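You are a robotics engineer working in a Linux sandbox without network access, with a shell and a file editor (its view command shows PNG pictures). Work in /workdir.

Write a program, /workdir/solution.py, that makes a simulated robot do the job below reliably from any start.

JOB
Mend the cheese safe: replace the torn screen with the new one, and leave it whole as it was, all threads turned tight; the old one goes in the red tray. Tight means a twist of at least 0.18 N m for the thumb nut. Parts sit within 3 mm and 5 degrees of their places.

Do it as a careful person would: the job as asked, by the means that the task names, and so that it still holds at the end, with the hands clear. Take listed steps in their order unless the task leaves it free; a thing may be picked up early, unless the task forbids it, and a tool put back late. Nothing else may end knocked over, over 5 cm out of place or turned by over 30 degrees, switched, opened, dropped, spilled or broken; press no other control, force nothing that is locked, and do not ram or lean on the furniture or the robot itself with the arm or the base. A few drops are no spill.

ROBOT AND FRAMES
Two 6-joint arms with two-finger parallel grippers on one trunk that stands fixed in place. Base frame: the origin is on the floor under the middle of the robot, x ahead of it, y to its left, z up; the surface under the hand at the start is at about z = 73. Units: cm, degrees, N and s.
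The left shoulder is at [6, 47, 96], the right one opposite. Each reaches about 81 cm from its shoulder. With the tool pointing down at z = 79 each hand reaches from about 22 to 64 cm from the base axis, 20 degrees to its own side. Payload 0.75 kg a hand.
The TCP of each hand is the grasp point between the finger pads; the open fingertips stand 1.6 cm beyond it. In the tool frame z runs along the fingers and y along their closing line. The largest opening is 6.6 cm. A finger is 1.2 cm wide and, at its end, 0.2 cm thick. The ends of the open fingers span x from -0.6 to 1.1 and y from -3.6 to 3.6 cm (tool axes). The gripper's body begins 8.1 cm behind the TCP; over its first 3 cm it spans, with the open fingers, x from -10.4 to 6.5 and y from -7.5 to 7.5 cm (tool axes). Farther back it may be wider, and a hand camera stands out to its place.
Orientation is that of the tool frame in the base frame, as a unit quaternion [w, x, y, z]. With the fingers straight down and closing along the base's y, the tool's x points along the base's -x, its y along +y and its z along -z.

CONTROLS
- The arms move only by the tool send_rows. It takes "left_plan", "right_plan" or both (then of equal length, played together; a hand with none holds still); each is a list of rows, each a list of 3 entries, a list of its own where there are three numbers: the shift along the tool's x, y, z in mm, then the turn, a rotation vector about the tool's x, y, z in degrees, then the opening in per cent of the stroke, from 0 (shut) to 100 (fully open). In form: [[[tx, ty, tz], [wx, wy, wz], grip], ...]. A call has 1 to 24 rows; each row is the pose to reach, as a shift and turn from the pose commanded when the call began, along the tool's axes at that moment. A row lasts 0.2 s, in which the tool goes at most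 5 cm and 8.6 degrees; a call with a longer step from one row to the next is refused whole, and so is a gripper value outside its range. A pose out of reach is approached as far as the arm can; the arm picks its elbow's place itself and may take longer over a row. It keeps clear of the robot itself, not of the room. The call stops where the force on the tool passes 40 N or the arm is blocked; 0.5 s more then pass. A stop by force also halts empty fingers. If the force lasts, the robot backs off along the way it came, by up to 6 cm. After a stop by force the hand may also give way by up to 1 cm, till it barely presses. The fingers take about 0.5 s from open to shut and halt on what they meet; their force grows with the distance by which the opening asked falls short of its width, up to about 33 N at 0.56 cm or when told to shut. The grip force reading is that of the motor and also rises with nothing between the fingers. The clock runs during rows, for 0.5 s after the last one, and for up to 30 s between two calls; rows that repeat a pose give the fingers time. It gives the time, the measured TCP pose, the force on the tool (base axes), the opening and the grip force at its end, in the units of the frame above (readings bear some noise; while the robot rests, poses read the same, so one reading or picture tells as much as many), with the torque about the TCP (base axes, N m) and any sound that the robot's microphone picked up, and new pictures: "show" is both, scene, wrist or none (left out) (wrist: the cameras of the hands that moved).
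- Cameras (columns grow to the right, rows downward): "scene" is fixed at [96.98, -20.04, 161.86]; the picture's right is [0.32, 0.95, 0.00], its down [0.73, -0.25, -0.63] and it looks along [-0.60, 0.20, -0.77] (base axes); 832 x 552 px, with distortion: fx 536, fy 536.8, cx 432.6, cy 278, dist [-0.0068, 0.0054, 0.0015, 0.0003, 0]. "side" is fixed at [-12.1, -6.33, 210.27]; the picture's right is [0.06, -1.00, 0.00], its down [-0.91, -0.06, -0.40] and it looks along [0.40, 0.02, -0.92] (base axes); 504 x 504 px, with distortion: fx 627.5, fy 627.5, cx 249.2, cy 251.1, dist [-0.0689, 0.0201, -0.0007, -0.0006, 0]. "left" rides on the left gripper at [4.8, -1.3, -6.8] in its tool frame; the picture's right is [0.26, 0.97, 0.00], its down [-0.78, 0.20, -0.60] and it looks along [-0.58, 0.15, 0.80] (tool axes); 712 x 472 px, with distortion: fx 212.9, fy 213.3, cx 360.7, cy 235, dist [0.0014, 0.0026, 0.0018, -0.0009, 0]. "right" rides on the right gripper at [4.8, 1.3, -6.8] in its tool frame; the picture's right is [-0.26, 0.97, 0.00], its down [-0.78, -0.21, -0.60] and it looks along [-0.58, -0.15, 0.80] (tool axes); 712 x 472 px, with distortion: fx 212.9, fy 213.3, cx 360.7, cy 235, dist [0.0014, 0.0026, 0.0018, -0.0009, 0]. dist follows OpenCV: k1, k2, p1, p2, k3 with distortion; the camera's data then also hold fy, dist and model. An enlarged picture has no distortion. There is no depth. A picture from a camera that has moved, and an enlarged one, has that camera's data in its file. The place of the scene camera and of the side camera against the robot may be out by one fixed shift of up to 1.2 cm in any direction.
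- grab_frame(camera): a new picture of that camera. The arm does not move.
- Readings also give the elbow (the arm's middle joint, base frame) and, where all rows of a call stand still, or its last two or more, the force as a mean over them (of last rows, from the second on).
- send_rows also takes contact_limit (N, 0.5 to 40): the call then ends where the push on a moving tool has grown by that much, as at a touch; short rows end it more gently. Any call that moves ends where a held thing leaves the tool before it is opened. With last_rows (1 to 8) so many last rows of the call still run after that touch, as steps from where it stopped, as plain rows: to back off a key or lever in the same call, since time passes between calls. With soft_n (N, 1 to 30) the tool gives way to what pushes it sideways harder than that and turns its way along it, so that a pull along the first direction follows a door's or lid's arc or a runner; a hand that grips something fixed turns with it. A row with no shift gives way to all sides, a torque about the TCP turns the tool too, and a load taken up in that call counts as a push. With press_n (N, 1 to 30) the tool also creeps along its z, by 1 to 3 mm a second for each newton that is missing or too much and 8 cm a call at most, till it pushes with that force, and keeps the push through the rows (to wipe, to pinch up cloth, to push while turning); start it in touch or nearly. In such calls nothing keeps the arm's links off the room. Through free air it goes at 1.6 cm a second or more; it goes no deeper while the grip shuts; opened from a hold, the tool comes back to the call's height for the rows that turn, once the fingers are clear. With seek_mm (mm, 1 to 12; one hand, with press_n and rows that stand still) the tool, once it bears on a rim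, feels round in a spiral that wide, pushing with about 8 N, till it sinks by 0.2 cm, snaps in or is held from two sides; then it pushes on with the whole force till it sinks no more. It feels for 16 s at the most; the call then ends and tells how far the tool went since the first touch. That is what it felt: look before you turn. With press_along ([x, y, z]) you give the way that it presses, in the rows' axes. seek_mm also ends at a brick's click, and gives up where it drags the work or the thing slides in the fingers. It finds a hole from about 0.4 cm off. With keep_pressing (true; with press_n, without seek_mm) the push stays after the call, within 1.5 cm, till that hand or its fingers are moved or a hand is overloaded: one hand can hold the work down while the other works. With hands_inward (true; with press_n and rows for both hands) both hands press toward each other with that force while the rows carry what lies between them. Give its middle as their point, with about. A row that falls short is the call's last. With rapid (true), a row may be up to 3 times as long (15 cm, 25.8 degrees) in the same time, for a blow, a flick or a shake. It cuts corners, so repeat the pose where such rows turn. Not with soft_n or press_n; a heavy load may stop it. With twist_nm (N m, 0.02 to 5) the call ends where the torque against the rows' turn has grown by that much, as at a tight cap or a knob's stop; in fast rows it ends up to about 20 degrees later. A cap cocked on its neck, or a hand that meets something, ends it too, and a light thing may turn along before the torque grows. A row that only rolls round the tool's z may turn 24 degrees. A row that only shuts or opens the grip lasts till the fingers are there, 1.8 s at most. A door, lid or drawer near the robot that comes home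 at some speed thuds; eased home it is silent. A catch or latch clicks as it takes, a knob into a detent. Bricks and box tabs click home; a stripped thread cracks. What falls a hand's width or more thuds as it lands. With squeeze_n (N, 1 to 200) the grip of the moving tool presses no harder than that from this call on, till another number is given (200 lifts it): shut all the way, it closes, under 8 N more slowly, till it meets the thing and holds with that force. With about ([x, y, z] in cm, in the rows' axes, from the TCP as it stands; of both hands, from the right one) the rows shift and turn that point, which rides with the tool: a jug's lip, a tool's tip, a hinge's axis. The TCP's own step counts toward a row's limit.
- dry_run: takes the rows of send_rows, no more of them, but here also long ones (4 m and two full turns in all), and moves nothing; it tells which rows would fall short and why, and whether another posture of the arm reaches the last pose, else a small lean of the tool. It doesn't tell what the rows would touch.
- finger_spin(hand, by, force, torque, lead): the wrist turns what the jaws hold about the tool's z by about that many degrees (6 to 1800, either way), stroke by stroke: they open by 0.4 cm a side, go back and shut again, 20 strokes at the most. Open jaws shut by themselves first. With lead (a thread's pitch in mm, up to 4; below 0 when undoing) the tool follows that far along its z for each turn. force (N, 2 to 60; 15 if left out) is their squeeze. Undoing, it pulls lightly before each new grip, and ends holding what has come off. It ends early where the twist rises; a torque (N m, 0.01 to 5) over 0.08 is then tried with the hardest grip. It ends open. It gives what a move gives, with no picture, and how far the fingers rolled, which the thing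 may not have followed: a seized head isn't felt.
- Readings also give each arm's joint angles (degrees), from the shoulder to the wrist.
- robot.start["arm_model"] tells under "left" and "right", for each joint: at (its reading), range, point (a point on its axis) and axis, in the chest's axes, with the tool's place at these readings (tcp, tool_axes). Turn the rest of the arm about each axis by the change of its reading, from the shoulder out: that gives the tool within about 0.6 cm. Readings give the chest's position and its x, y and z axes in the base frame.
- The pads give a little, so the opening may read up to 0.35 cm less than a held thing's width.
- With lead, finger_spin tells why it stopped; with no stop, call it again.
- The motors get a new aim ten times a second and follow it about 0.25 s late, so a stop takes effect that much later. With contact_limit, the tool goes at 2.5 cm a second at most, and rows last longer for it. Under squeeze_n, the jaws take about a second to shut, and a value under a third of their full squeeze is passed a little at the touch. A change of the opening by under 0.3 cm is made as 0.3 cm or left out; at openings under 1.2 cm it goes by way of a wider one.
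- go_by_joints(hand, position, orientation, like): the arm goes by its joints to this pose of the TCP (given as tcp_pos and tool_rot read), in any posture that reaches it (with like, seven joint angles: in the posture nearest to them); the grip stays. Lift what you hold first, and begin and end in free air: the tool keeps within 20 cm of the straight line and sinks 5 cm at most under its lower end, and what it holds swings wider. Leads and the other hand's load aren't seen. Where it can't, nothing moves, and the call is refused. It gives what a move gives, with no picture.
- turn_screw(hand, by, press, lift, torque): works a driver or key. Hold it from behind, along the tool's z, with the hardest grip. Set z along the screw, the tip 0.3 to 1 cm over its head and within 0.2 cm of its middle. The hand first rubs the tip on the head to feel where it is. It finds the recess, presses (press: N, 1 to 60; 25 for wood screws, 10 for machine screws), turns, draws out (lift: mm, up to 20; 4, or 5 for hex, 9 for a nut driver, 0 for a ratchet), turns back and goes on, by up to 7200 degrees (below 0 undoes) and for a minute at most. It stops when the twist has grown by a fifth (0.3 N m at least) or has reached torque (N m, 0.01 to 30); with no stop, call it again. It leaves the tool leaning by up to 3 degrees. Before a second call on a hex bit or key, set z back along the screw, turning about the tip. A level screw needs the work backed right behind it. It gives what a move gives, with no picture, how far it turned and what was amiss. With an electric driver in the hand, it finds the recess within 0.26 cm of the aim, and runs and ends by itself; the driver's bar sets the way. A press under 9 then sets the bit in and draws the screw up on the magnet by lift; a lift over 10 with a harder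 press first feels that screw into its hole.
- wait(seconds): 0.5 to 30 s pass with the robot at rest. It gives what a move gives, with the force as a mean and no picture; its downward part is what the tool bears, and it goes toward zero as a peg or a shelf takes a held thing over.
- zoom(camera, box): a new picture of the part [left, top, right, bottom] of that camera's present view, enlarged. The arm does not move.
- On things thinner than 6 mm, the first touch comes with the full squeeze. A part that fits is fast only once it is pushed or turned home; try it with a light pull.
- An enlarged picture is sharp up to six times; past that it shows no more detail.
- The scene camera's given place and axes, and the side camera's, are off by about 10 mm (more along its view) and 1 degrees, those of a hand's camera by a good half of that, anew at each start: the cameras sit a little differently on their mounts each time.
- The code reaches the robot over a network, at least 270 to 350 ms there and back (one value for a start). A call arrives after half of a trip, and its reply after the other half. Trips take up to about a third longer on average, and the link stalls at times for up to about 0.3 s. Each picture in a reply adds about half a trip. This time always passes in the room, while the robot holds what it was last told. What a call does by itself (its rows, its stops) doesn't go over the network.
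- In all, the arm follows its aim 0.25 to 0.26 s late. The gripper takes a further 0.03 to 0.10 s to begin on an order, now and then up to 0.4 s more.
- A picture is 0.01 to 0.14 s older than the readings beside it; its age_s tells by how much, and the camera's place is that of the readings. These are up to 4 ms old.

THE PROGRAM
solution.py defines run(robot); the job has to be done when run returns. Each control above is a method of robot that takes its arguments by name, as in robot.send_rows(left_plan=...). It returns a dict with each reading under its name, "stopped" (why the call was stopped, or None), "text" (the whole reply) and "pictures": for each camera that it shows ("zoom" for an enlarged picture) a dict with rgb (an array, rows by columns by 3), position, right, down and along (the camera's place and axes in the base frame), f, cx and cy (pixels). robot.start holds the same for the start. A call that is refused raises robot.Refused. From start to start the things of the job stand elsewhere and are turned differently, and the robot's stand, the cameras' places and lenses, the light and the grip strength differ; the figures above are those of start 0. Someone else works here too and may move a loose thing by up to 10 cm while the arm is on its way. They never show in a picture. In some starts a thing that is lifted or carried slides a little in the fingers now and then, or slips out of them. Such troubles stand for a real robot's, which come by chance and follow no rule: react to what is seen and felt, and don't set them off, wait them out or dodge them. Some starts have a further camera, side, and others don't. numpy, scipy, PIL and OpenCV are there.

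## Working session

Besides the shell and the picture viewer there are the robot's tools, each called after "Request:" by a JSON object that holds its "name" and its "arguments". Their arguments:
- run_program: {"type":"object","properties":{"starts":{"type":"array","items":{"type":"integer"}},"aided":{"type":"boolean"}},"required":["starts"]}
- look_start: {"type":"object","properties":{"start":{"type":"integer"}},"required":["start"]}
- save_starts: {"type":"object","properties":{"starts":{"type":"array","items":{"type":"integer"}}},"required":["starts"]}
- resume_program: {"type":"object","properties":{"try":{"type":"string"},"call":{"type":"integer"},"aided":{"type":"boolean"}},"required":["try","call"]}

Start 0 reads:
time_s: 0.0
left_tcp_pos: [41.45, 26.15, 103.51]
left_tool_rot: [-0.01, 0.002, 1.0, 0.005]
left_force: [-0.2, -0.2, 0.5]
left_wrist_torque: [-0.04, -0.03, 0.03]
left_opening: 6.61
left_grip_force: 0.1
left_joint angles: [30.5, 11.0, 0.0, 80.6, 0.0, 89.7, 30.2]
left_elbow: [15.99, 41.11, 124.3]
right_tcp_pos: [34.42, -7.3, 103.33]
right_tool_rot: [-0.007, -0.004, 1.0, -0.01]
right_force: [-0.6, 0.4, 0.1]
right_wrist_torque: [0.04, 0.04, -0.01]
right_opening: 6.61
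right_grip_force: 0.1
right_joint angles: [54.4, 28.6, 0.0, 54.2, 0.1, 98.7, 53.9]
right_elbow: [17.38, -31.1, 119.5]
chest position: [-0.0, -0.01, 96.0]
chest axes: [[1.0, -0.0002, 0.0], [0.0002, 1.0, 0.0], [0.0, 0.0, 1.0]]
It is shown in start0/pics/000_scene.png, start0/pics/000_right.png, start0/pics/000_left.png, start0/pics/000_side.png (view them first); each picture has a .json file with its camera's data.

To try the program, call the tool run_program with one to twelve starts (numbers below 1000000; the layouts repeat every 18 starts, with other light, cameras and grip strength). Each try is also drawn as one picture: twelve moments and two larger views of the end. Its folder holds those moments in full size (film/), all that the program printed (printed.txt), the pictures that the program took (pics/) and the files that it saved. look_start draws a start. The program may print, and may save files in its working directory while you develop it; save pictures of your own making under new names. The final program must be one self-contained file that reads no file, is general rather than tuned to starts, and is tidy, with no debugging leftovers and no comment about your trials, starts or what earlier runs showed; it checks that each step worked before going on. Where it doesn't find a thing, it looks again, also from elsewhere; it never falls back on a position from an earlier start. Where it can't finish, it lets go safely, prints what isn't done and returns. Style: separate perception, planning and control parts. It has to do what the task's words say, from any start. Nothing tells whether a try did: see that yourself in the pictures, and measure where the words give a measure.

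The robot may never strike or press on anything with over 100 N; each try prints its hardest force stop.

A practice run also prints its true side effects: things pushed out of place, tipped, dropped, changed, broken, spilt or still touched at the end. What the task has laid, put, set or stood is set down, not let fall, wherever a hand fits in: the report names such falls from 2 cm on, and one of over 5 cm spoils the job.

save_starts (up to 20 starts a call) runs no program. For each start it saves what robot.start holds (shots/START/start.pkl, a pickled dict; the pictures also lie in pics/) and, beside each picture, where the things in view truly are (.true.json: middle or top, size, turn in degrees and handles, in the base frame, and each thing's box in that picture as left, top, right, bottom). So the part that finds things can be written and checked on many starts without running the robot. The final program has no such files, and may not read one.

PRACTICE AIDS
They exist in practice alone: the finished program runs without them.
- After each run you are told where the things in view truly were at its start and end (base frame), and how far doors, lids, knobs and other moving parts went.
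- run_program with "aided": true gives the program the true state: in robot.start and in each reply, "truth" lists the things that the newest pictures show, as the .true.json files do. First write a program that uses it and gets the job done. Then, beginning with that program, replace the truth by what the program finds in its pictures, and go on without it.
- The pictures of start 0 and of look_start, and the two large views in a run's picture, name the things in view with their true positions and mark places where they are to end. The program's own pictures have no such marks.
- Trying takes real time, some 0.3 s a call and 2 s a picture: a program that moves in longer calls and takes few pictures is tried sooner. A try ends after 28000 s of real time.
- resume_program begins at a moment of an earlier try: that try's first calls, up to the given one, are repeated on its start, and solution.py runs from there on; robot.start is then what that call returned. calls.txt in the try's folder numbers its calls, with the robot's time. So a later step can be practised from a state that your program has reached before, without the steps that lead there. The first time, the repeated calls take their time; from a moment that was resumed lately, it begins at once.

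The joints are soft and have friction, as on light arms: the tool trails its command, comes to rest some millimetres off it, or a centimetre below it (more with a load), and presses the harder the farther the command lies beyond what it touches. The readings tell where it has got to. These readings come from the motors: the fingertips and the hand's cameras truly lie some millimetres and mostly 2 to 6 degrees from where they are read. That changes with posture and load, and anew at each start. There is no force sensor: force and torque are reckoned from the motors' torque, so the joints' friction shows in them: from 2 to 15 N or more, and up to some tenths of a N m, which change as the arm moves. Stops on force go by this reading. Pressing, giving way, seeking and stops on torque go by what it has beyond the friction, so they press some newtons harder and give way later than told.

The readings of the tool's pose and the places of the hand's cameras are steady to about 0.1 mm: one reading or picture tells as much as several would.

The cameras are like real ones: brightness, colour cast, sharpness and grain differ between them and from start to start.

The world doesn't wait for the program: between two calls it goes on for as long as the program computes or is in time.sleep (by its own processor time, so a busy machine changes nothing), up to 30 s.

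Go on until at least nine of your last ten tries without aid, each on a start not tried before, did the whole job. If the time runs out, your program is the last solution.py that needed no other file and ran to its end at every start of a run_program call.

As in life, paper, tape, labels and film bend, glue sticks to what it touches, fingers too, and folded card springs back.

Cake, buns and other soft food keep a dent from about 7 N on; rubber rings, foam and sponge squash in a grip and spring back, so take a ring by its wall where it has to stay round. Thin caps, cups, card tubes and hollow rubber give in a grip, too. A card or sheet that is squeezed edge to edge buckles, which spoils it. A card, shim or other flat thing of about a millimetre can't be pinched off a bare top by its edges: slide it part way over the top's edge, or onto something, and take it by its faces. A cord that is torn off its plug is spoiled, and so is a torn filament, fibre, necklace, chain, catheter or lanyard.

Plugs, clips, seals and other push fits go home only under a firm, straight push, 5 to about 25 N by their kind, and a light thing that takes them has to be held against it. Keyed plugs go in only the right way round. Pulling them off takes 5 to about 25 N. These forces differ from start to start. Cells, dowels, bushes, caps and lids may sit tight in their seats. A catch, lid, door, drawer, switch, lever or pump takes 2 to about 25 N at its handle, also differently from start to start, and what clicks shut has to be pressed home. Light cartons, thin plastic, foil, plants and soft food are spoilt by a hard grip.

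```bash
cd /workdir; ls -laR . | head -50; cat start0/pics/*.json; nproc; free -g; python3 -c "import cv2,scipy,numpy;print(cv2.__version__,scipy.__version__,numpy.__version__)"
```

```text
.:
total 16
drwxr-xr-x  4 agent agent 4096 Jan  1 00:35 .
drwxr-xr-x 22 root  root  4096 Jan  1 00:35 ..
drwxr-xr-x  2 agent agent 4096 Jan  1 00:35 pics
drwxr-xr-x  3 agent agent 4096 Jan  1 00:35 start0

./pics:
total 8
drwxr-xr-x 2 agent agent 4096 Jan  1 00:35 .
drwxr-xr-x 4 agent agent 4096 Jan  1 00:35 ..

./start0:
total 12
drwxr-xr-x 3 agent agent 4096 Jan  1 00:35 .
drwxr-xr-x 4 agent agent 4096 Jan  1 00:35 ..
drwxr-xr-x 2 agent agent 4096 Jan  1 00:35 pics

./start0/pics:
total 1980
drwxr-xr-x 2 agent agent   4096 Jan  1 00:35 .
drwxr-xr-x 3 agent agent   4096 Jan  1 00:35 ..
-rw-r--r-- 1 agent agent    273 Jan  1  1970 000_left.json
-rw-r--r-- 1 agent agent 526250 Jan  1  1970 000_left.png
-rw-r--r-- 1 agent agent    275 Jan  1  1970 000_right.json
-rw-r--r-- 1 agent agent 438021 Jan  1  1970 000_right.png
-rw-r--r-- 1 agent agent    274 Jan  1  1970 000_scene.json
-rw-r--r-- 1 agent agent 675533 Jan  1  1970 000_scene.png
-rw-r--r-- 1 agent agent    276 Jan  1  1970 000_side.json
-rw-r--r-- 1 agent agent 359854 Jan  1  1970 000_side.png
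{"position": [36.96, 24.77, 110.37], "right": [-0.2512, 0.9678, 0.015], "down": [0.7876, 0.1953, 0.5845], "along": [0.5628, 0.1587, -0.8112], "f": 212.9, "cx": 360.7, "cy": 235.0, "fy": 213.3, "dist": [0.0014, 0.0026, 0.0018, -0.0009, 0], "model": "radial", "age_s": 0.029}{"position": [29.78, -5.95, 110.19], "right": [0.2498, 0.968, -0.0222], "down": [0.7845, -0.1889, 0.5906], "along": [0.5675, -0.1649, -0.8066], "f": 212.9, "cx": 360.7, "cy": 235.0, "fy": 213.3, "dist": [0.0014, 0.0026, 0.0018, -0.0009, 0], "model": "radial", "age_s": 0.023}{"position": [96.98, -20.04, 161.86], "right": [0.3218, 0.9468, 0.0], "down": [0.7336, -0.2494, -0.6322], "along": [-0.5985, 0.2034, -0.7748], "f": 536.0, "cx": 432.6, "cy": 278.0, "fy": 536.8, "dist": [-0.0068, 0.0054, 0.0015, 0.0003, 0], "model": "radial", "age_s": 0.028}{"position": [-12.1, -6.33, 210.27], "right": [0.0609, -0.9981, 0.0], "down": [-0.9139, -0.0558, -0.4022], "along": [0.4014, 0.0245, -0.9156], "f": 627.5, "cx": 249.2, "cy": 251.1, "fy": 627.5, "dist": [-0.0689, 0.0201, -0.0007, -0.0006, 0], "model": "radial", "age_s": 0.039}2
               total        used        free      shared  buff/cache   available
Mem:               3           0           3           0           0           3
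Swap:              0           0           0
4.12.0 1.16.1 2.3.5
```

View /workdir/start0/pics/000_scene.png

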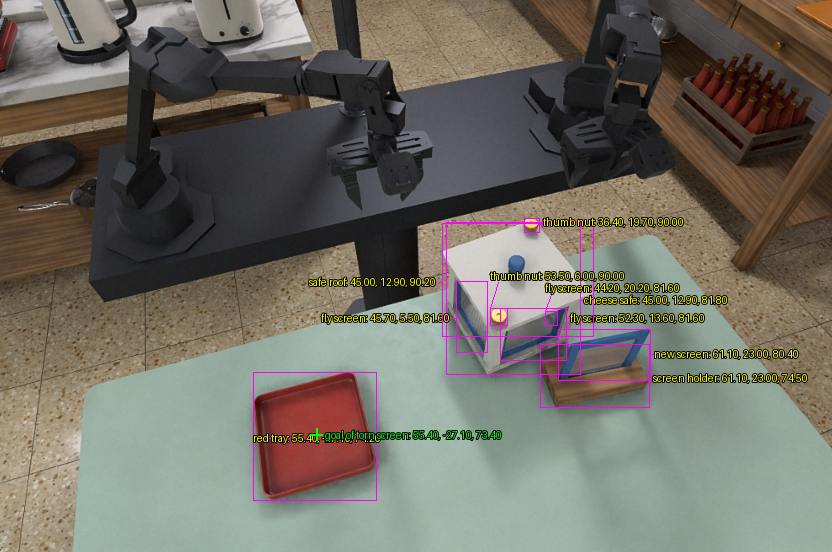

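View /workdir/start0/pics/000_right.png

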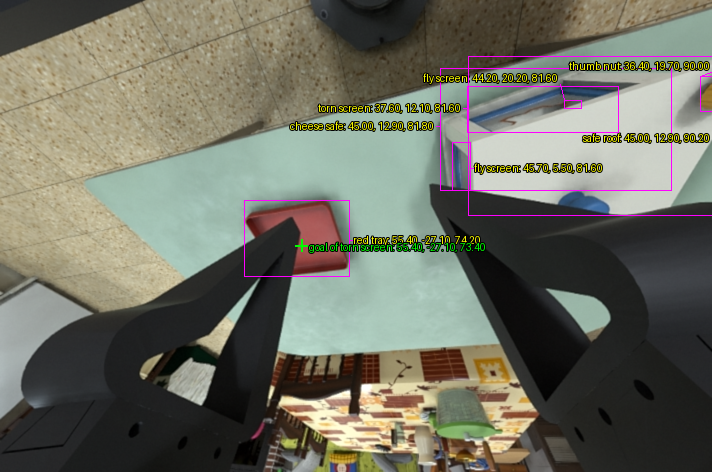

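View /workdir/start0/pics/000_left.png

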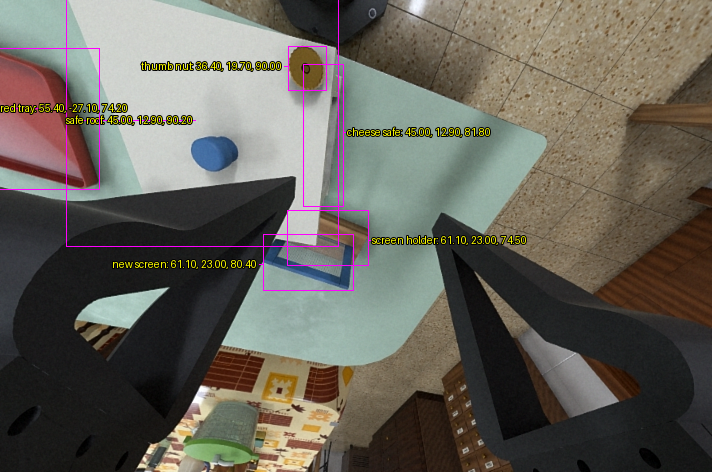

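View /workdir/start0/pics/000_side.png

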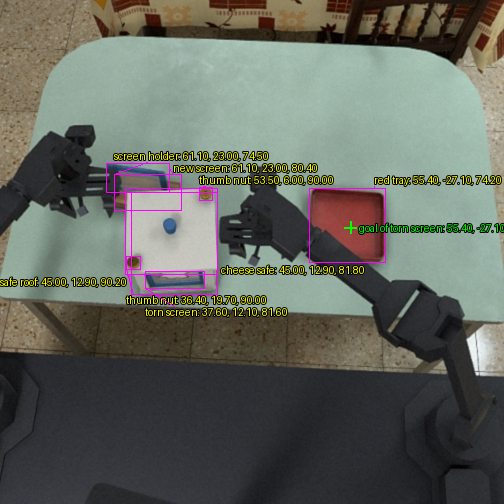

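Request:
{"name": "save_starts", "arguments": {"starts": [0,1,2,3,4,5,6,7,8,9,10,11,12,13,14,15,16,17]}}

```text
shots/0: start.pkl, pics/000_scene.true.json, pics/000_right.true.json, pics/000_left.true.json, pics/000_side.true.json
shots/1: start.pkl, pics/000_scene.true.json, pics/000_right.true.json, pics/000_left.true.json, pics/000_side.true.json
shots/2: start.pkl, pics/000_scene.true.json, pics/000_right.true.json, pics/000_left.true.json, pics/000_side.true.json
shots/3: start.pkl, pics/000_scene.true.json, pics/000_right.true.json, pics/000_left.true.json, pics/000_side.true.json
shots/4: start.pkl, pics/000_scene.true.json, pics/000_right.true.json, pics/000_left.true.json, pics/000_side.true.json
shots/5: start.pkl, pics/000_scene.true.json, pics/000_right.true.json, pics/000_left.true.json, pics/000_side.true.json
shots/6: start.pkl, pics/000_scene.true.json, pics/000_right.true.json, pics/000_left.true.json, pics/000_side.true.json
shots/7: start.pkl, pics/000_scene.true.json, pics/000_right.true.json, pics/000_left.true.json, pics/000_side.true.json
shots/8: start.pkl, pics/000_scene.true.json, pics/000_right.true.json, pics/000_left.true.json, pics/000_side.true.json
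shots/9: start.pkl, pics/000_scene.true.json, pics/000_right.true.json, pics/000_left.true.json, pics/000_side.true.json
shots/10: start.pkl, pics/000_scene.true.json, pics/000_right.true.json, pics/000_left.true.json, pics/000_side.true.json
shots/11: start.pkl, pics/000_scene.true.json, pics/000_right.true.json, pics/000_left.true.json, pics/000_side.true.json
shots/12: start.pkl, pics/000_scene.true.json, pics/000_right.true.json, pics/000_left.true.json, pics/000_side.true.json
shots/13: start.pkl, pics/000_scene.true.json, pics/000_right.true.json, pics/000_left.true.json, pics/000_side.true.json
shots/14: start.pkl, pics/000_scene.true.json, pics/000_right.true.json, pics/000_left.true.json, pics/000_side.true.json
shots/15: start.pkl, pics/000_scene.true.json, pics/000_right.true.json, pics/000_left.true.json, pics/000_side.true.json
shots/16: start.pkl, pics/000_scene.true.json, pics/000_right.true.json, pics/000_left.true.json, pics/000_side.true.json
shots/17: start.pkl, pics/000_scene.true.json, pics/000_right.true.json, pics/000_left.true.json, pics/000_side.true.json
```

```bash
cd /workdir; ls shots/0 shots/0/pics; cat shots/0/pics/000_scene.true.json; echo; cat shots/0/pics/000_side.true.json; python3 -c "
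import pickle
d=pickle.load(open('shots/0/start.pkl','rb'))
for k,v in d.items():
    if k=='pictures':
        for c,p in v.items(): print(c,{a:(b if a!='rgb' else b.shape) for a,b in p.items()})
    else: print(k,':',v)
"
```

```text
shots/0:
pics
start.pkl

shots/0/pics:
000_left.json
000_left.png
000_left.true.json
000_right.json
000_right.png
000_right.true.json
000_scene.json
000_scene.png
000_scene.true.json
000_side.json
000_side.png
000_side.true.json
{"time_s": 0.0, "things": [{"name": "cheese safe", "centre": [45.0, 12.9, 81.8], "size": [17.6, 17.6, 17.6], "yaw": -84.0, "tilt": 0, "foot_top_z": [73.0, 90.6], "box": [446, 222, 580, 374]}, {"name": "new screen", "centre": [61.1, 23.0, 80.4], "size": [13.7, 0.7, 12.9], "yaw": -96.0, "tilt": 0, "foot_top_z": [74.0, 86.9], "box": [558, 329, 650, 380]}, {"name": "fly screen", "centre": [45.7, 5.5, 81.6], "size": [13.7, 0.7, 12.9], "yaw": 6.0, "tilt": 0, "foot_top_z": [75.2, 88.1], "box": [456, 281, 487, 352]}, {"name": "fly screen", "centre": [52.3, 13.6, 81.6], "size": [13.7, 0.7, 12.9], "yaw": -84.0, "tilt": 0, "foot_top_z": [75.2, 88.1], "box": [500, 308, 566, 360]}, {"name": "fly screen", "centre": [44.2, 20.2, 81.6], "size": [13.7, 0.7, 12.9], "yaw": 6.0, "tilt": 0, "foot_top_z": [75.2, 88.1], "box": [545, 311, 557, 325]}, {"name": "safe roof", "centre": [45.0, 12.9, 90.2], "size": [19.2, 19.2, 4.0], "yaw": -84.0, "tilt": 0, "foot_top_z": [88.2, 92.2], "handles": [[45.0, 12.9, 91.4]], "box": [442, 223, 593, 336]}, {"name": "thumb nut", "centre": [36.4, 19.7, 90.0], "size": [2.6, 2.6, 1.6], "yaw": -84.0, "tilt": 0, "foot_top_z": [89.2, 90.8], "box": [524, 218, 539, 232]}, {"name": "thumb nut", "centre": [53.5, 6.0, 90.0], "size": [2.6, 2.6, 1.6], "yaw": -84.0, "tilt": 0, "foot_top_z": [89.2, 90.8], "box": [490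, 308, 507, 325]}, {"name": "torn screen", "centre": [37.6, 12.1, 81.6], "size": [13.7, 0.7, 12.9], "yaw": -84.0, "tilt": 0, "foot_top_z": [75.2, 88.1]}, {"name": "scrap tray", "top": [55.4, -27.1, 73.4], "size": [17.4, 17.4], "yaw": 88.0}, {"name": "screen holder", "centre": [61.1, 23.0, 74.5], "size": [17.0, 8.0, 3.0], "yaw": -96.0, "tilt": 0, "foot_top_z": [73.0, 76.0], "box": [540, 344, 649, 407]}, {"name": "red tray", "centre": [55.4, -27.1, 74.2], "size": [18.0, 18.0, 2.5], "yaw": 88.0, "tilt": 0, "foot_top_z": [73.0, 75.5], "box": [253, 372, 376, 500]}]}
{"time_s": 0.0, "things": [{"name": "cheese safe", "centre": [45.0, 12.9, 81.8], "size": [17.6, 17.6, 17.6], "yaw": -84.0, "tilt": 0, "foot_top_z": [73.0, 90.6], "box": [131, 192, 217, 294]}, {"name": "new screen", "centre": [61.1, 23.0, 80.4], "size": [13.7, 0.7, 12.9], "yaw": -96.0, "tilt": 0, "foot_top_z": [74.0, 86.9], "box": [106, 163, 169, 192]}, {"name": "fly screen", "centre": [45.7, 5.5, 81.6], "size": [13.7, 0.7, 12.9], "yaw": 6.0, "tilt": 0, "foot_top_z": [75.2, 88.1]}, {"name": "fly screen", "centre": [52.3, 13.6, 81.6], "size": [13.7, 0.7, 12.9], "yaw": -84.0, "tilt": 0, "foot_top_z": [75.2, 88.1]}, {"name": "fly screen", "centre": [44.2, 20.2, 81.6], "size": [13.7, 0.7, 12.9], "yaw": 6.0, "tilt": 0, "foot_top_z": [75.2, 88.1]}, {"name": "safe roof", "centre": [45.0, 12.9, 90.2], "size": [19.2, 19.2, 4.0], "yaw": -84.0, "tilt": 0, "foot_top_z": [88.2, 92.2], "handles": [[45.0, 12.9, 91.4]], "box": [125, 188, 217, 274]}, {"name": "thumb nut", "centre": [36.4, 19.7, 90.0], "size": [2.6, 2.6, 1.6], "yaw": -84.0, "tilt": 0, "foot_top_z": [89.2, 90.8], "box": [126, 256, 140, 269]}, {"name": "thumb nut", "centre": [53.5, 6.0, 90.0], "size": [2.6, 2.6, 1.6], "yaw": -84.0, "tilt": 0, "foot_top_z": [89.2, 90.8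], "box": [199, 187, 212, 200]}, {"name": "torn screen", "centre": [37.6, 12.1, 81.6], "size": [13.7, 0.7, 12.9], "yaw": -84.0, "tilt": 0, "foot_top_z": [75.2, 88.1], "box": [145, 271, 204, 288]}, {"name": "scrap tray", "top": [55.4, -27.1, 73.4], "size": [17.4, 17.4], "yaw": 88.0}, {"name": "screen holder", "centre": [61.1, 23.0, 74.5], "size": [17.0, 8.0, 3.0], "yaw": -96.0, "tilt": 0, "foot_top_z": [73.0, 76.0], "box": [114, 174, 181, 210]}, {"name": "red tray", "centre": [55.4, -27.1, 74.2], "size": [18.0, 18.0, 2.5], "yaw": 88.0, "tilt": 0, "foot_top_z": [73.0, 75.5], "box": [309, 188, 385, 262]}]}stopped : None
text : time_s: 0.0
left_tcp_pos: [41.45, 26.15, 103.51]
left_tool_rot: [-0.01, 0.002, 1.0, 0.005]
left_force: [-0.2, -0.2, 0.5]
left_wrist_torque: [-0.04, -0.03, 0.03]
left_opening: 6.61
left_grip_force: 0.1
left_joint angles: [30.5, 11.0, 0.0, 80.6, 0.0, 89.7, 30.2]
left_elbow: [15.99, 41.11, 124.3]
right_tcp_pos: [34.42, -7.3, 103.33]
right_tool_rot: [-0.007, -0.004, 1.0, -0.01]
right_force: [-0.6, 0.4, 0.1]
right_wrist_torque: [0.04, 0.04, -0.01]
right_opening: 6.61
right_grip_force: 0.1
right_joint angles: [54.4, 28.6, 0.0, 54.2, 0.1, 98.7, 53.9]
right_elbow: [17.38, -31.1, 119.5]
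chest position: [-0.0, -0.01, 96.0]
chest axes: [[1.0, -0.0002, 0.0], [0.0002, 1.0, 0.0], [0.0, 0.0, 1.0]]
time_s : 0.0
left_tcp_pos : [41.45, 26.15, 103.51]
left_tool_rot : [-0.01, 0.002, 1.0, 0.005]
left_force : [-0.2, -0.2, 0.5]
left_wrist_torque : [-0.04, -0.03, 0.03]
left_opening : 6.61
left_grip_force : 0.1
left_joint angles : [30.5, 11.0, 0.0, 80.6, 0.0, 89.7, 30.2]
left_elbow : [15.99, 41.11, 124.3]
right_tcp_pos : [34.42, -7.3, 103.33]
right_tool_rot : [-0.007, -0.004, 1.0, -0.01]
right_force : [-0.6, 0.4, 0.1]
right_wrist_torque : [0.04, 0.04, -0.01]
right_opening : 6.61
right_grip_force : 0.1
right_joint angles : [54.4, 28.6, 0.0, 54.2, 0.1, 98.7, 53.9]
right_elbow : [17.38, -31.1, 119.5]
chest position : [-0.0, -0.01, 96.0]
chest axes : [[1.0, -0.0002, 0.0], [0.0002, 1.0, 0.0], [0.0, 0.0, 1.0]]
scene {'position': array([ 96.98, -20.04, 161.86]), 'right': array([0.3218, 0.9468, 0.    ]), 'down': array([ 0.7336, -0.2494, -0.6322]), 'along': array([-0.5985,  0.2034, -0.7748]), 'f': 536.0, 'cx': 432.6, 'cy': 278.0, 'fy': 536.8, 'dist': array([-0.0068,  0.0054,  0.0015,  0.0003,  0.    ]), 'model': 'radial', 'age_s': 0.028, 'rgb': (552, 832, 3)}
right {'position': array([ 29.78,  -5.95, 110.19]), 'right': array([ 0.2498,  0.968 , -0.0222]), 'down': array([ 0.7845, -0.1889,  0.5906]), 'along': array([ 0.5675, -0.1649, -0.8066]), 'f': 212.9, 'cx': 360.7, 'cy': 235.0, 'fy': 213.3, 'dist': array([ 0.0014,  0.0026,  0.0018, -0.0009,  0.    ]), 'model': 'radial', 'age_s': 0.023, 'rgb': (472, 712, 3)}
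left {'position': array([ 36.96,  24.77, 110.37]), 'right': array([-0.2512,  0.9678,  0.015 ]), 'down': array([0.7876, 0.1953, 0.5845]), 'along': array([ 0.5628,  0.1587, -0.8112]), 'f': 212.9, 'cx': 360.7, 'cy': 235.0, 'fy': 213.3, 'dist': array([ 0.0014,  0.0026,  0.0018, -0.0009,  0.    ]), 'model': 'radial', 'age_s': 0.029, 'rgb': (472, 712, 3)}
side {'position': array([-12.1 ,  -6.33, 210.27]), 'right': array([ 0.0609, -0.9981,  0.    ]), 'down': array([-0.9139, -0.0558, -0.4022]), 'along': array([ 0.4014,  0.0245, -0.9156]), 'f': 627.5, 'cx': 249.2, 'cy': 251.1, 'fy': 627.5, 'dist': array([-0.0689,  0.0201, -0.0007, -0.0006,  0.    ]), 'model': 'radial', 'age_s': 0.039, 'rgb': (504, 504, 3)}
arm_model : {'left': {'at': [30.47, 11.01, 0.01, 80.58, 0.02, 89.73, 30.2], 'range': [[-175.0, 175.0], [-104.0, 70.0], [0.0, 0.0], [2.0, 178.0], [-175.0, 175.0], [-105.0, 126.0], [-175.0, 175.0]], 'point': [[6.0, 47.0, -4.81], [6.0, 47.0, 0.0], [6.0, 47.0, 0.0], [15.98, 41.13, 28.31], [33.21, 30.99, 27.76], [41.82, 25.92, 27.48], [41.61, 26.04, 17.01]], 'axis': [[0.0, 0.0, -1.0], [0.5071, 0.8619, 0.0], [0.0, 0.0, 0.0], [0.5071, 0.8619, 0.0], [-0.8616, 0.5069, 0.0276], [0.5071, 0.8619, -0.0004], [0.0199, -0.0113, 0.9997]], 'slides': [False, False, False, False, False, False, False], 'tcp': [41.43, 26.15, 7.51], 'tool_axes': [[-0.9998, 0.0038, 0.0192], [0.004, 0.9999, 0.0112], [-0.0191, 0.0113, -0.9998]]}, 'right': {'at': [54.37, 28.55, 0.0, 54.17, 0.05, 98.66, 53.94], 'range': [[-175.0, 175.0], [-104.0, 70.0], [0.0, 0.0], [2.0, 178.0], [-175.0, 175.0], [-105.0, 126.0], [-175.0, 175.0]], 'point': [[6.0, -47.0, -4.8], [6.0, -47.0, 0.0], [6.0, -47.0, 0.0], [17.4, -31.09, 23.51], [28.96, -14.97, 26.04], [34.73, -6.91, 27.31], [34.58, -7.1, 16.84]], 'axis': [[0.0, 0.0, 1.0], [-0.8128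, 0.5825, 0.0], [0.0, 0.0, 0.0], [-0.8128, 0.5825, 0.0], [0.5778, 0.8063, 0.1267], [-0.8129, 0.5824, 0.0009], [-0.0147, -0.019, -0.9997]], 'slides': [False, False, False, False, False, False, False], 'tcp': [34.45, -7.28, 7.34], 'tool_axes': [[-0.9999, -0.0067, 0.014], [-0.0069, 0.9998, -0.0189], [-0.0139, -0.019, -0.9997]]}}
```

```bash
cd /workdir; cat > tab.py <<'E'
import json,glob,pickle,os,sys
for s in sorted(int(x) for x in os.listdir('shots')):
    th={}
    for f in glob.glob(f'shots/{s}/pics/*.true.json'):
        for t in json.load(open(f))['things']:
            th[(t['name'],tuple(t.get('centre',t.get('top'))))]=t
    d=pickle.load(open(f'shots/{s}/start.pkl','rb'))
    print('START',s,list(d['pictures']),d['pictures']['scene']['position'],d['left_tcp_pos'],d['right_tcp_pos'],d['chest position'], d['arm_model']['left']['point'][1], d['pictures']['scene']['rgb'].shape, d['pictures']['left']['rgb'].shape,d['pictures']['left']['f'])
    for (n,c),t in sorted(th.items()):
        if n in('scrap tray',): continue
        print('   ',n,c,t['size'],t['yaw'],t.get('foot_top_z'))
E
python3 tab.py
python3 -c "
from PIL import Image
for k in range(3):
    W=Image.new('RGB',(832*2,552*3))
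    for i in range(6):
        im=Image.open(f'shots/{k*6+i}/pics/000_scene.png'); W.paste(im,((i%2)*832,(i//2)*552))
    W.save(f'/tmp/m{k}.png')
"
```

```text
START 0 ['scene', 'right', 'left', 'side'] [ 96.98 -20.04 161.86] [41.45, 26.15, 103.51] [34.42, -7.3, 103.33] [-0.0, -0.01, 96.0] [6.0, 47.0, 0.0] (552, 832, 3) (472, 712, 3) 212.9
    cheese safe (45.0, 12.9, 81.8) [17.6, 17.6, 17.6] -84.0 [73.0, 90.6]
    fly screen (44.2, 20.2, 81.6) [13.7, 0.7, 12.9] 6.0 [75.2, 88.1]
    fly screen (45.7, 5.5, 81.6) [13.7, 0.7, 12.9] 6.0 [75.2, 88.1]
    fly screen (52.3, 13.6, 81.6) [13.7, 0.7, 12.9] -84.0 [75.2, 88.1]
    new screen (61.1, 23.0, 80.4) [13.7, 0.7, 12.9] -96.0 [74.0, 86.9]
    red tray (55.4, -27.1, 74.2) [18.0, 18.0, 2.5] 88.0 [73.0, 75.5]
    safe roof (45.0, 12.9, 90.2) [19.2, 19.2, 4.0] -84.0 [88.2, 92.2]
    screen holder (61.1, 23.0, 74.5) [17.0, 8.0, 3.0] -96.0 [73.0, 76.0]
    thumb nut (36.4, 19.7, 90.0) [2.6, 2.6, 1.6] -84.0 [89.2, 90.8]
    thumb nut (53.5, 6.0, 90.0) [2.6, 2.6, 1.6] -84.0 [89.2, 90.8]
    torn screen (37.6, 12.1, 81.6) [13.7, 0.7, 12.9] -84.0 [75.2, 88.1]
START 1 ['scene', 'right', 'left', 'side'] [ 86.84 -39.71 162.83] [30.82, 17.39, 107.2] [27.63, -8.28, 105.91] [-0.0, 0.01, 96.0] [6.0, 47.0, 0.0] (552, 832, 3) (472, 712, 3) 212.9
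    cheese safe (47.0, 7.0, 81.8) [17.6, 17.6, 17.6] -87.0 [73.0, 90.6]
    fly screen (46.7, 14.4, 81.6) [13.7, 0.7, 12.9] 3.0 [75.2, 88.1]
    fly screen (47.4, -0.3, 81.6) [13.7, 0.7, 12.9] 3.0 [75.2, 88.1]
    fly screen (54.4, 7.4, 81.6) [13.7, 0.7, 12.9] -87.0 [75.2, 88.1]
    new screen (54.6, 33.5, 80.4) [13.7, 0.7, 12.9] -86.0 [74.0, 86.9]
    safe roof (47.0, 7.0, 90.2) [19.2, 19.2, 4.0] -87.0 [88.2, 92.2]
    screen holder (54.6, 33.5, 74.5) [17.0, 8.0, 3.0] -86.0 [73.0, 76.0]
    thumb nut (38.9, 14.4, 90.0) [2.6, 2.6, 1.6] -87.0 [89.2, 90.8]
    thumb nut (55.2, -0.3, 90.0) [2.6, 2.6, 1.6] -87.0 [89.2, 90.8]
    torn screen (39.6, 6.7, 81.6) [13.7, 0.7, 12.9] -87.0 [75.2, 88.1]
START 2 ['scene', 'right', 'left', 'side'] [ 73.29  66.2  143.49] [33.82, 10.19, 103.43] [31.32, -16.36, 103.58] [-0.0, 0.0, 95.98] [6.0, 47.0, 0.0] (552, 832, 3) (472, 712, 3) 212.9
    cheese safe (43.8, -1.4, 81.8) [17.6, 17.6, 17.6] -92.0 [73.0, 90.6]
    fly screen (43.6, -8.8, 81.6) [13.7, 0.7, 12.9] -2.0 [75.2, 88.1]
    fly screen (44.0, 6.0, 81.6) [13.7, 0.7, 12.9] -2.0 [75.2, 88.1]
    fly screen (51.2, -1.6, 81.6) [13.7, 0.7, 12.9] -92.0 [75.2, 88.1]
    new screen (56.6, 30.7, 80.4) [13.7, 0.7, 12.9] -98.0 [74.0, 86.9]
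    red tray (45.5, -25.1, 74.2) [18.0, 18.0, 2.5] -88.0 [73.0, 75.5]
    safe roof (43.8, -1.4, 90.2) [19.2, 19.2, 4.0] -92.0 [88.2, 92.2]
    screen holder (56.6, 30.7, 74.5) [17.0, 8.0, 3.0] -98.0 [73.0, 76.0]
    thumb nut (36.3, 6.6, 90.0) [2.6, 2.6, 1.6] -92.0 [89.2, 90.8]
    thumb nut (51.3, -9.4, 90.0) [2.6, 2.6, 1.6] -92.0 [89.2, 90.8]
    torn screen (36.4, -1.2, 81.6) [13.7, 0.7, 12.9] -92.0 [75.2, 88.1]
START 3 ['scene', 'right', 'left', 'side'] [ 86.44 -51.79 155.53] [33.16, 12.27, 103.48] [35.88, -21.32, 103.57] [0.01, 0.0, 96.0] [6.0, 47.0, 0.0] (552, 832, 3) (472, 712, 3) 212.9
    cheese safe (45.1, -0.1, 81.8) [17.6, 17.6, 17.6] -109.0 [73.0, 90.6]
    fly screen (42.6, -7.1, 81.6) [13.7, 0.7, 12.9] -19.0 [75.2, 88.1]
    fly screen (47.5, 6.9, 81.6) [13.7, 0.7, 12.9] -19.0 [75.2, 88.1]
    fly screen (52.0, -2.5, 81.6) [13.7, 0.7, 12.9] -109.0 [75.2, 88.1]
    new screen (57.4, 27.0, 80.4) [13.7, 0.7, 12.9] -122.0 [74.0, 86.9]
    red tray (58.2, -24.0, 74.2) [18.0, 18.0, 2.5] -99.0 [73.0, 75.5]
    safe roof (45.1, -0.1, 90.2) [19.2, 19.2, 4.0] -109.0 [88.2, 92.2]
    screen holder (57.4, 27.0, 74.5) [17.0, 8.0, 3.0] -122.0 [73.0, 76.0]
    thumb nut (40.2, 9.7, 90.0) [2.6, 2.6, 1.6] -109.0 [89.2, 90.8]
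    thumb nut (49.9, -10.0, 90.0) [2.6, 2.6, 1.6] -109.0 [89.2, 90.8]
    torn screen (38.1, 2.3, 81.6) [13.7, 0.7, 12.9] -109.0 [75.2, 88.1]
START 4 ['scene', 'right', 'left', 'side'] [ 22.67  67.95 139.62] [26.43, 11.82, 106.43] [33.62, -10.64, 103.42] [0.0, 0.0, 96.01] [6.0, 47.0, 0.0] (552, 832, 3) (472, 712, 3) 212.9
    cheese safe (40.3, 8.0, 81.8) [17.6, 17.6, 17.6] -96.0 [73.0, 90.6]
    fly screen (39.5, 0.6, 81.6) [13.7, 0.7, 12.9] -6.0 [75.2, 88.1]
    fly screen (41.1, 15.4, 81.6) [13.7, 0.7, 12.9] -6.0 [75.2, 88.1]
    fly screen (47.7, 7.2, 81.6) [13.7, 0.7, 12.9] -96.0 [75.2, 88.1]
    new screen (56.4, 15.2, 80.4) [13.7, 0.7, 12.9] -88.0 [74.0, 86.9]
    red tray (53.0, -28.4, 74.2) [18.0, 18.0, 2.5] -106.0 [73.0, 75.5]
    safe roof (40.3, 8.0, 90.2) [19.2, 19.2, 4.0] -96.0 [88.2, 92.2]
    screen holder (56.4, 15.2, 74.5) [17.0, 8.0, 3.0] -88.0 [73.0, 76.0]
    thumb nut (33.5, 16.6, 90.0) [2.6, 2.6, 1.6] -96.0 [89.2, 90.8]
    thumb nut (47.1, -0.6, 90.0) [2.6, 2.6, 1.6] -96.0 [89.2, 90.8]
    torn screen (33.0, 8.8, 81.6) [13.7, 0.7, 12.9] -96.0 [75.2, 88.1]
START 5 ['scene', 'right', 'left', 'side'] [ 71.77 -61.41 153.86] [25.93, 12.9, 108.52] [34.25, -8.06, 103.43] [-0.02, 0.01, 96.01] [6.0, 47.0, 0.0] (552, 832, 3) (472, 712, 3) 212.9
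    cheese safe (45.6, 6.7, 81.8) [17.6, 17.6, 17.6] -106.0 [73.0, 90.6]
    fly screen (43.5, -0.4, 81.6) [13.7, 0.7, 12.9] -16.0 [75.2, 88.1]
    fly screen (47.6, 13.8, 81.6) [13.7, 0.7, 12.9] -16.0 [75.2, 88.1]
    fly screen (52.7, 4.7, 81.6) [13.7, 0.7, 12.9] -106.0 [75.2, 88.1]
    new screen (63.8, 23.2, 80.4) [13.7, 0.7, 12.9] -87.0 [74.0, 86.9]
    red tray (49.9, -25.6, 74.2) [18.0, 18.0, 2.5] -113.0 [73.0, 75.5]
    safe roof (45.6, 6.7, 90.2) [19.2, 19.2, 4.0] -106.0 [88.2, 92.2]
    thumb nut (40.2, 16.3, 90.0) [2.6, 2.6, 1.6] -106.0 [89.2, 90.8]
    thumb nut (50.9, -2.9, 90.0) [2.6, 2.6, 1.6] -106.0 [89.2, 90.8]
    torn screen (38.5, 8.7, 81.6) [13.7, 0.7, 12.9] -106.0 [75.2, 88.1]
START 6 ['scene', 'right', 'left', 'side'] [ 88.21  49.91 157.89] [30.05, 18.79, 111.18] [34.16, -8.53, 103.42] [-0.0, -0.0, 95.98] [6.0, 47.0, 0.0] (552, 832, 3) (472, 712, 3) 212.9
    cheese safe (40.5, 6.7, 81.8) [17.6, 17.6, 17.6] -81.0 [73.0, 90.6]
    fly screen (39.3, 14.0, 81.6) [13.7, 0.7, 12.9] 9.0 [75.2, 88.1]
    fly screen (41.7, -0.6, 81.6) [13.7, 0.7, 12.9] 9.0 [75.2, 88.1]
    fly screen (47.8, 7.9, 81.6) [13.7, 0.7, 12.9] -81.0 [75.2, 88.1]
    new screen (58.5, 30.3, 80.4) [13.7, 0.7, 12.9] -95.0 [74.0, 86.9]
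    red tray (57.5, -24.1, 74.2) [18.0, 18.0, 2.5] -86.0 [73.0, 75.5]
    safe roof (40.5, 6.7, 90.2) [19.2, 19.2, 4.0] -81.0 [88.2, 92.2]
    thumb nut (31.6, 13.1, 90.0) [2.6, 2.6, 1.6] -81.0 [89.2, 90.8]
    thumb nut (49.4, 0.3, 90.0) [2.6, 2.6, 1.6] -81.0 [89.2, 90.8]
START 7 ['scene', 'right', 'left', 'side'] [ 42.   112.53 156.79] [32.56, 13.82, 103.47] [26.72, -11.04, 106.5] [-0.01, 0.01, 95.99] [6.0, 47.0, 0.0] (552, 832, 3) (472, 712, 3) 212.9
    cheese safe (42.9, 3.6, 81.8) [17.6, 17.6, 17.6] -69.0 [73.0, 90.6]
    fly screen (40.3, 10.5, 81.6) [13.7, 0.7, 12.9] 21.0 [75.2, 88.1]
    fly screen (45.5, -3.3, 81.6) [13.7, 0.7, 12.9] 21.0 [75.2, 88.1]
    fly screen (49.9, 6.2, 81.6) [13.7, 0.7, 12.9] -69.0 [75.2, 88.1]
    new screen (50.7, 31.7, 80.4) [13.7, 0.7, 12.9] -74.0 [74.0, 86.9]
    red tray (46.3, -22.8, 74.2) [18.0, 18.0, 2.5] -103.0 [73.0, 75.5]
    safe roof (42.9, 3.6, 90.2) [19.2, 19.2, 4.0] -69.0 [88.2, 92.2]
    screen holder (50.7, 31.7, 74.5) [17.0, 8.0, 3.0] -74.0 [73.0, 76.0]
    thumb nut (33.0, 8.1, 90.0) [2.6, 2.6, 1.6] -69.0 [89.2, 90.8]
    thumb nut (52.9, -0.9, 90.0) [2.6, 2.6, 1.6] -69.0 [89.2, 90.8]
    torn screen (36.0, 1.0, 81.6) [13.7, 0.7, 12.9] -69.0 [75.2, 88.1]
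START 8 ['scene', 'right', 'left', 'side'] [-42.97 -66.34 167.61] [33.05, 12.66, 103.48] [32.48, -13.89, 103.52] [0.02, -0.01, 96.01] [6.0, 47.0, 0.0] (552, 832, 3) (472, 712, 3) 212.9
    cheese safe (40.0, -1.0, 81.8) [17.6, 17.6, 17.6] -115.0 [73.0, 90.6]
    fly screen (36.8, -7.7, 81.6) [13.7, 0.7, 12.9] -25.0 [75.2, 88.1]
    fly screen (43.1, 5.6, 81.6) [13.7, 0.7, 12.9] -25.0 [75.2, 88.1]
    fly screen (46.6, -4.2, 81.6) [13.7, 0.7, 12.9] -115.0 [75.2, 88.1]
    new screen (46.1, 29.5, 80.4) [13.7, 0.7, 12.9] -110.0 [74.0, 86.9]
    red tray (36.9, -25.9, 74.2) [18.0, 18.0, 2.5] -108.0 [73.0, 75.5]
    safe roof (40.0, -1.0, 90.2) [19.2, 19.2, 4.0] -115.0 [88.2, 92.2]
    screen holder (46.1, 29.5, 74.5) [17.0, 8.0, 3.0] -110.0 [73.0, 76.0]
    thumb nut (36.3, 9.3, 90.0) [2.6, 2.6, 1.6] -115.0 [89.2, 90.8]
    thumb nut (43.6, -11.4, 90.0) [2.6, 2.6, 1.6] -115.0 [89.2, 90.8]
    torn screen (33.3, 2.1, 81.6) [13.7, 0.7, 12.9] -115.0 [75.2, 88.1]
START 9 ['scene', 'right', 'left', 'side'] [ 70.28 -34.68 166.56] [28.73, 3.53, 107.86] [34.98, -22.88, 103.57] [-0.0, -0.02, 96.0] [6.0, 47.0, 0.0] (552, 832, 3) (472, 712, 3) 212.9
    cheese safe (34.1, -3.8, 81.8) [17.6, 17.6, 17.6] -80.0 [73.0, 90.6]
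    fly screen (32.8, 3.5, 81.6) [13.7, 0.7, 12.9] 10.0 [75.2, 88.1]
    fly screen (35.4, -11.0, 81.6) [13.7, 0.7, 12.9] 10.0 [75.2, 88.1]
    fly screen (41.3, -2.5, 81.6) [13.7, 0.7, 12.9] -80.0 [75.2, 88.1]
    new screen (49.1, 26.8, 80.4) [13.7, 0.7, 12.9] -85.0 [74.0, 86.9]
    red tray (35.7, -29.1, 74.2) [18.0, 18.0, 2.5] -100.0 [73.0, 75.5]
    safe roof (34.1, -3.8, 90.2) [19.2, 19.2, 4.0] -80.0 [88.2, 92.2]
    thumb nut (25.1, 2.5, 90.0) [2.6, 2.6, 1.6] -80.0 [89.2, 90.8]
    thumb nut (43.1, -10.0, 90.0) [2.6, 2.6, 1.6] -80.0 [89.2, 90.8]
START 10 ['scene', 'right', 'left', 'side'] [ 23.17 -67.87 153.63] [26.06, 12.75, 109.99] [27.82, -7.6, 109.35] [-0.01, 0.0, 96.0] [6.0, 47.0, 0.0] (552, 832, 3) (472, 712, 3) 212.9
    cheese safe (41.8, 6.5, 81.8) [17.6, 17.6, 17.6] -125.0 [73.0, 90.6]
    fly screen (37.6, 0.4, 81.6) [13.7, 0.7, 12.9] -35.0 [75.2, 88.1]
    fly screen (46.1, 12.6, 81.6) [13.7, 0.7, 12.9] -35.0 [75.2, 88.1]
    fly screen (47.9, 2.3, 81.6) [13.7, 0.7, 12.9] -125.0 [75.2, 88.1]
    new screen (52.7, 31.2, 80.4) [13.7, 0.7, 12.9] -57.0 [74.0, 86.9]
    safe roof (41.8, 6.5, 90.2) [19.2, 19.2, 4.0] -125.0 [88.2, 92.2]
    thumb nut (39.9, 17.3, 90.0) [2.6, 2.6, 1.6] -125.0 [89.2, 90.8]
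    thumb nut (43.8, -4.3, 90.0) [2.6, 2.6, 1.6] -125.0 [89.2, 90.8]
    torn screen (35.8, 10.7, 81.6) [13.7, 0.7, 12.9] -125.0 [75.2, 88.1]
START 11 ['scene', 'right', 'left', 'side'] [  61.29 -110.07  208.52] [26.9, 10.76, 109.1] [26.03, -12.51, 108.07] [0.01, 0.01, 96.0] [6.0, 47.0, 0.0] (552, 832, 3) (472, 712, 3) 212.9
    cheese safe (40.9, 3.5, 81.8) [17.6, 17.6, 17.6] -114.0 [73.0, 90.6]
    fly screen (37.8, -3.3, 81.6) [13.7, 0.7, 12.9] -24.0 [75.2, 88.1]
    fly screen (43.9, 10.2, 81.6) [13.7, 0.7, 12.9] -24.0 [75.2, 88.1]
    fly screen (47.6, 0.4, 81.6) [13.7, 0.7, 12.9] -114.0 [75.2, 88.1]
    new screen (48.1, 31.0, 80.4) [13.7, 0.7, 12.9] -95.0 [74.0, 86.9]
    red tray (40.4, -23.4, 74.2) [18.0, 18.0, 2.5] -89.0 [73.0, 75.5]
    safe roof (40.9, 3.5, 90.2) [19.2, 19.2, 4.0] -114.0 [88.2, 92.2]
    thumb nut (37.0, 13.7, 90.0) [2.6, 2.6, 1.6] -114.0 [89.2, 90.8]
    thumb nut (44.7, -6.8, 90.0) [2.6, 2.6, 1.6] -114.0 [89.2, 90.8]
    torn screen (34.1, 6.5, 81.6) [13.7, 0.7, 12.9] -114.0 [75.2, 88.1]
START 12 ['scene', 'right', 'left', 'side'] [ 79.44 -63.48 151.03] [37.81, 30.94, 108.76] [28.33, -5.41, 106.88] [0.0, -0.02, 96.01] [6.0, 47.0, 0.0] (552, 832, 3) (472, 712, 3) 212.9
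    cheese safe (33.2, 11.8, 81.8) [17.6, 17.6, 17.6] -40.0 [73.0, 90.6]
    fly screen (38.0, 17.4, 81.6) [13.7, 0.7, 12.9] -40.0 [75.2, 88.1]
    fly screen (38.9, 7.0, 81.6) [13.7, 0.7, 12.9] 50.0 [75.2, 88.1]
    new screen (38.4, 32.1, 80.4) [13.7, 0.7, 12.9] -55.0 [74.0, 86.9]
    safe roof (33.2, 11.8, 90.2) [19.2, 19.2, 4.0] -40.0 [88.2, 92.2]
    screen holder (38.4, 32.1, 74.5) [17.0, 8.0, 3.0] -55.0 [73.0, 76.0]
    thumb nut (22.3, 10.9, 90.0) [2.6, 2.6, 1.6] -40.0 [89.2, 90.8]
    thumb nut (44.2, 12.6, 90.0) [2.6, 2.6, 1.6] -40.0 [89.2, 90.8]
    torn screen (28.4, 6.1, 81.6) [13.7, 0.7, 12.9] -40.0 [75.2, 88.1]
START 13 ['scene', 'right', 'left', 'side'] [116.48 -69.02 153.96] [33.05, 12.49, 103.49] [31.55, -15.91, 103.54] [-0.01, -0.02, 96.0] [6.0, 47.0, 0.0] (552, 832, 3) (472, 712, 3) 212.9
    cheese safe (42.1, 2.7, 81.8) [17.6, 17.6, 17.6] -77.0 [73.0, 90.6]
    fly screen (40.4, 9.9, 81.6) [13.7, 0.7, 12.9] 13.0 [75.2, 88.1]
    fly screen (43.8, -4.5, 81.6) [13.7, 0.7, 12.9] 13.0 [75.2, 88.1]
    fly screen (49.3, 4.5, 81.6) [13.7, 0.7, 12.9] -77.0 [75.2, 88.1]
    new screen (47.4, 26.5, 80.4) [13.7, 0.7, 12.9] -97.0 [74.0, 86.9]
    red tray (41.8, -23.9, 74.2) [18.0, 18.0, 2.5] -112.0 [73.0, 75.5]
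    safe roof (42.1, 2.7, 90.2) [19.2, 19.2, 4.0] -77.0 [88.2, 92.2]
    screen holder (47.4, 26.5, 74.5) [17.0, 8.0, 3.0] -97.0 [73.0, 76.0]
    thumb nut (32.8, 8.5, 90.0) [2.6, 2.6, 1.6] -77.0 [89.2, 90.8]
    thumb nut (51.5, -3.0, 90.0) [2.6, 2.6, 1.6] -77.0 [89.2, 90.8]
    torn screen (34.9, 1.0, 81.6) [13.7, 0.7, 12.9] -77.0 [75.2, 88.1]
START 14 ['scene', 'right', 'left', 'side'] [ 94.73 -86.43 168.08] [30.06, 18.88, 110.49] [34.4, -7.33, 103.39] [0.02, -0.01, 96.01] [6.0, 47.0, 0.0] (552, 832, 3) (472, 712, 3) 212.9
    cheese safe (39.7, 8.4, 81.8) [17.6, 17.6, 17.6] -36.0 [73.0, 90.6]
    fly screen (33.7, 12.7, 81.6) [13.7, 0.7, 12.9] 54.0 [75.2, 88.1]
    fly screen (44.0, 14.3, 81.6) [13.7, 0.7, 12.9] -36.0 [75.2, 88.1]
    fly screen (45.7, 4.0, 81.6) [13.7, 0.7, 12.9] 54.0 [75.2, 88.1]
    new screen (28.4, 30.8, 80.4) [13.7, 0.7, 12.9] -37.0 [74.0, 86.9]
    red tray (64.8, -14.4, 74.2) [18.0, 18.0, 2.5] -43.0 [73.0, 75.5]
    safe roof (39.7, 8.4, 90.2) [19.2, 19.2, 4.0] -36.0 [88.2, 92.2]
    screen holder (28.4, 30.8, 74.5) [17.0, 8.0, 3.0] -37.0 [73.0, 76.0]
    thumb nut (28.8, 6.7, 90.0) [2.6, 2.6, 1.6] -36.0 [89.2, 90.8]
    thumb nut (50.5, 10.0, 90.0) [2.6, 2.6, 1.6] -36.0 [89.2, 90.8]
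    torn screen (35.3, 2.4, 81.6) [13.7, 0.7, 12.9] -36.0 [75.2, 88.1]
START 15 ['scene', 'right', 'left', 'side'] [  44.52 -103.7   167.08] [32.56, 13.84, 103.46] [32.39, -14.19, 105.8] [-0.01, -0.01, 95.99] [6.0, 47.0, 0.0] (552, 832, 3) (472, 712, 3) 212.9
    cheese safe (43.1, 0.8, 81.8) [17.6, 17.6, 17.6] -117.0 [73.0, 90.6]
    fly screen (39.8, -5.8, 81.6) [13.7, 0.7, 12.9] -27.0 [75.2, 88.1]
    fly screen (46.5, 7.4, 81.6) [13.7, 0.7, 12.9] -27.0 [75.2, 88.1]
    fly screen (49.7, -2.6, 81.6) [13.7, 0.7, 12.9] -117.0 [75.2, 88.1]
    new screen (52.3, 30.4, 80.4) [13.7, 0.7, 12.9] -76.0 [74.0, 86.9]
    red tray (56.2, -24.7, 74.2) [18.0, 18.0, 2.5] -80.0 [73.0, 75.5]
    safe roof (43.1, 0.8, 90.2) [19.2, 19.2, 4.0] -117.0 [88.2, 92.2]
    screen holder (52.3, 30.4, 74.5) [17.0, 8.0, 3.0] -76.0 [73.0, 76.0]
    thumb nut (39.8, 11.2, 90.0) [2.6, 2.6, 1.6] -117.0 [89.2, 90.8]
    thumb nut (46.5, -9.6, 90.0) [2.6, 2.6, 1.6] -117.0 [89.2, 90.8]
    torn screen (36.6, 4.2, 81.6) [13.7, 0.7, 12.9] -117.0 [75.2, 88.1]
START 16 ['scene', 'right', 'left', 'side'] [ 98.9  -11.89 156.88] [28.64, 20.97, 111.56] [28.22, -5.92, 107.47] [-0.0, -0.0, 96.0] [6.0, 47.0, 0.0] (552, 832, 3) (472, 712, 3) 212.9
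    cheese safe (42.5, 11.1, 81.8) [17.6, 17.6, 17.6] -56.0 [73.0, 90.6]
    fly screen (38.3, 17.3, 81.6) [13.7, 0.7, 12.9] 34.0 [75.2, 88.1]
    fly screen (46.7, 5.0, 81.6) [13.7, 0.7, 12.9] 34.0 [75.2, 88.1]
    fly screen (48.6, 15.3, 81.6) [13.7, 0.7, 12.9] -56.0 [75.2, 88.1]
    new screen (52.7, 38.9, 80.4) [13.7, 0.7, 12.9] -65.0 [74.0, 86.9]
    red tray (43.6, -19.1, 74.2) [18.0, 18.0, 2.5] -126.0 [73.0, 75.5]
    safe roof (42.5, 11.1, 90.2) [19.2, 19.2, 4.0] -56.0 [88.2, 92.2]
    thumb nut (31.7, 13.2, 90.0) [2.6, 2.6, 1.6] -56.0 [89.2, 90.8]
    thumb nut (53.3, 9.1, 90.0) [2.6, 2.6, 1.6] -56.0 [89.2, 90.8]
    torn screen (36.4, 7.0, 81.6) [13.7, 0.7, 12.9] -56.0 [75.2, 88.1]
START 17 ['scene', 'right', 'left', 'side'] [ 88.85 -88.38 183.41] [26.62, 11.53, 108.47] [30.48, -18.1, 112.71] [-0.01, 0.0, 95.99] [6.0, 47.0, 0.0] (552, 832, 3) (472, 712, 3) 212.9
    cheese safe (41.4, 2.9, 81.8) [17.6, 17.6, 17.6] -81.0 [73.0, 90.6]
    fly screen (42.6, -4.4, 81.6) [13.7, 0.7, 12.9] 9.0 [75.2, 88.1]
    fly screen (48.8, 4.1, 81.6) [13.7, 0.7, 12.9] -81.0 [75.2, 88.1]
    new screen (58.4, 5.9, 80.4) [13.7, 0.7, 12.9] -93.0 [74.0, 86.9]
    safe roof (41.4, 2.9, 90.2) [19.2, 19.2, 4.0] -81.0 [88.2, 92.2]
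    thumb nut (32.6, 9.4, 90.0) [2.6, 2.6, 1.6] -81.0 [89.2, 90.8]
    thumb nut (50.3, -3.5, 90.0) [2.6, 2.6, 1.6] -81.0 [89.2, 90.8]
    torn screen (34.1, 1.8, 81.6) [13.7, 0.7, 12.9] -81.0 [75.2, 88.1]
```

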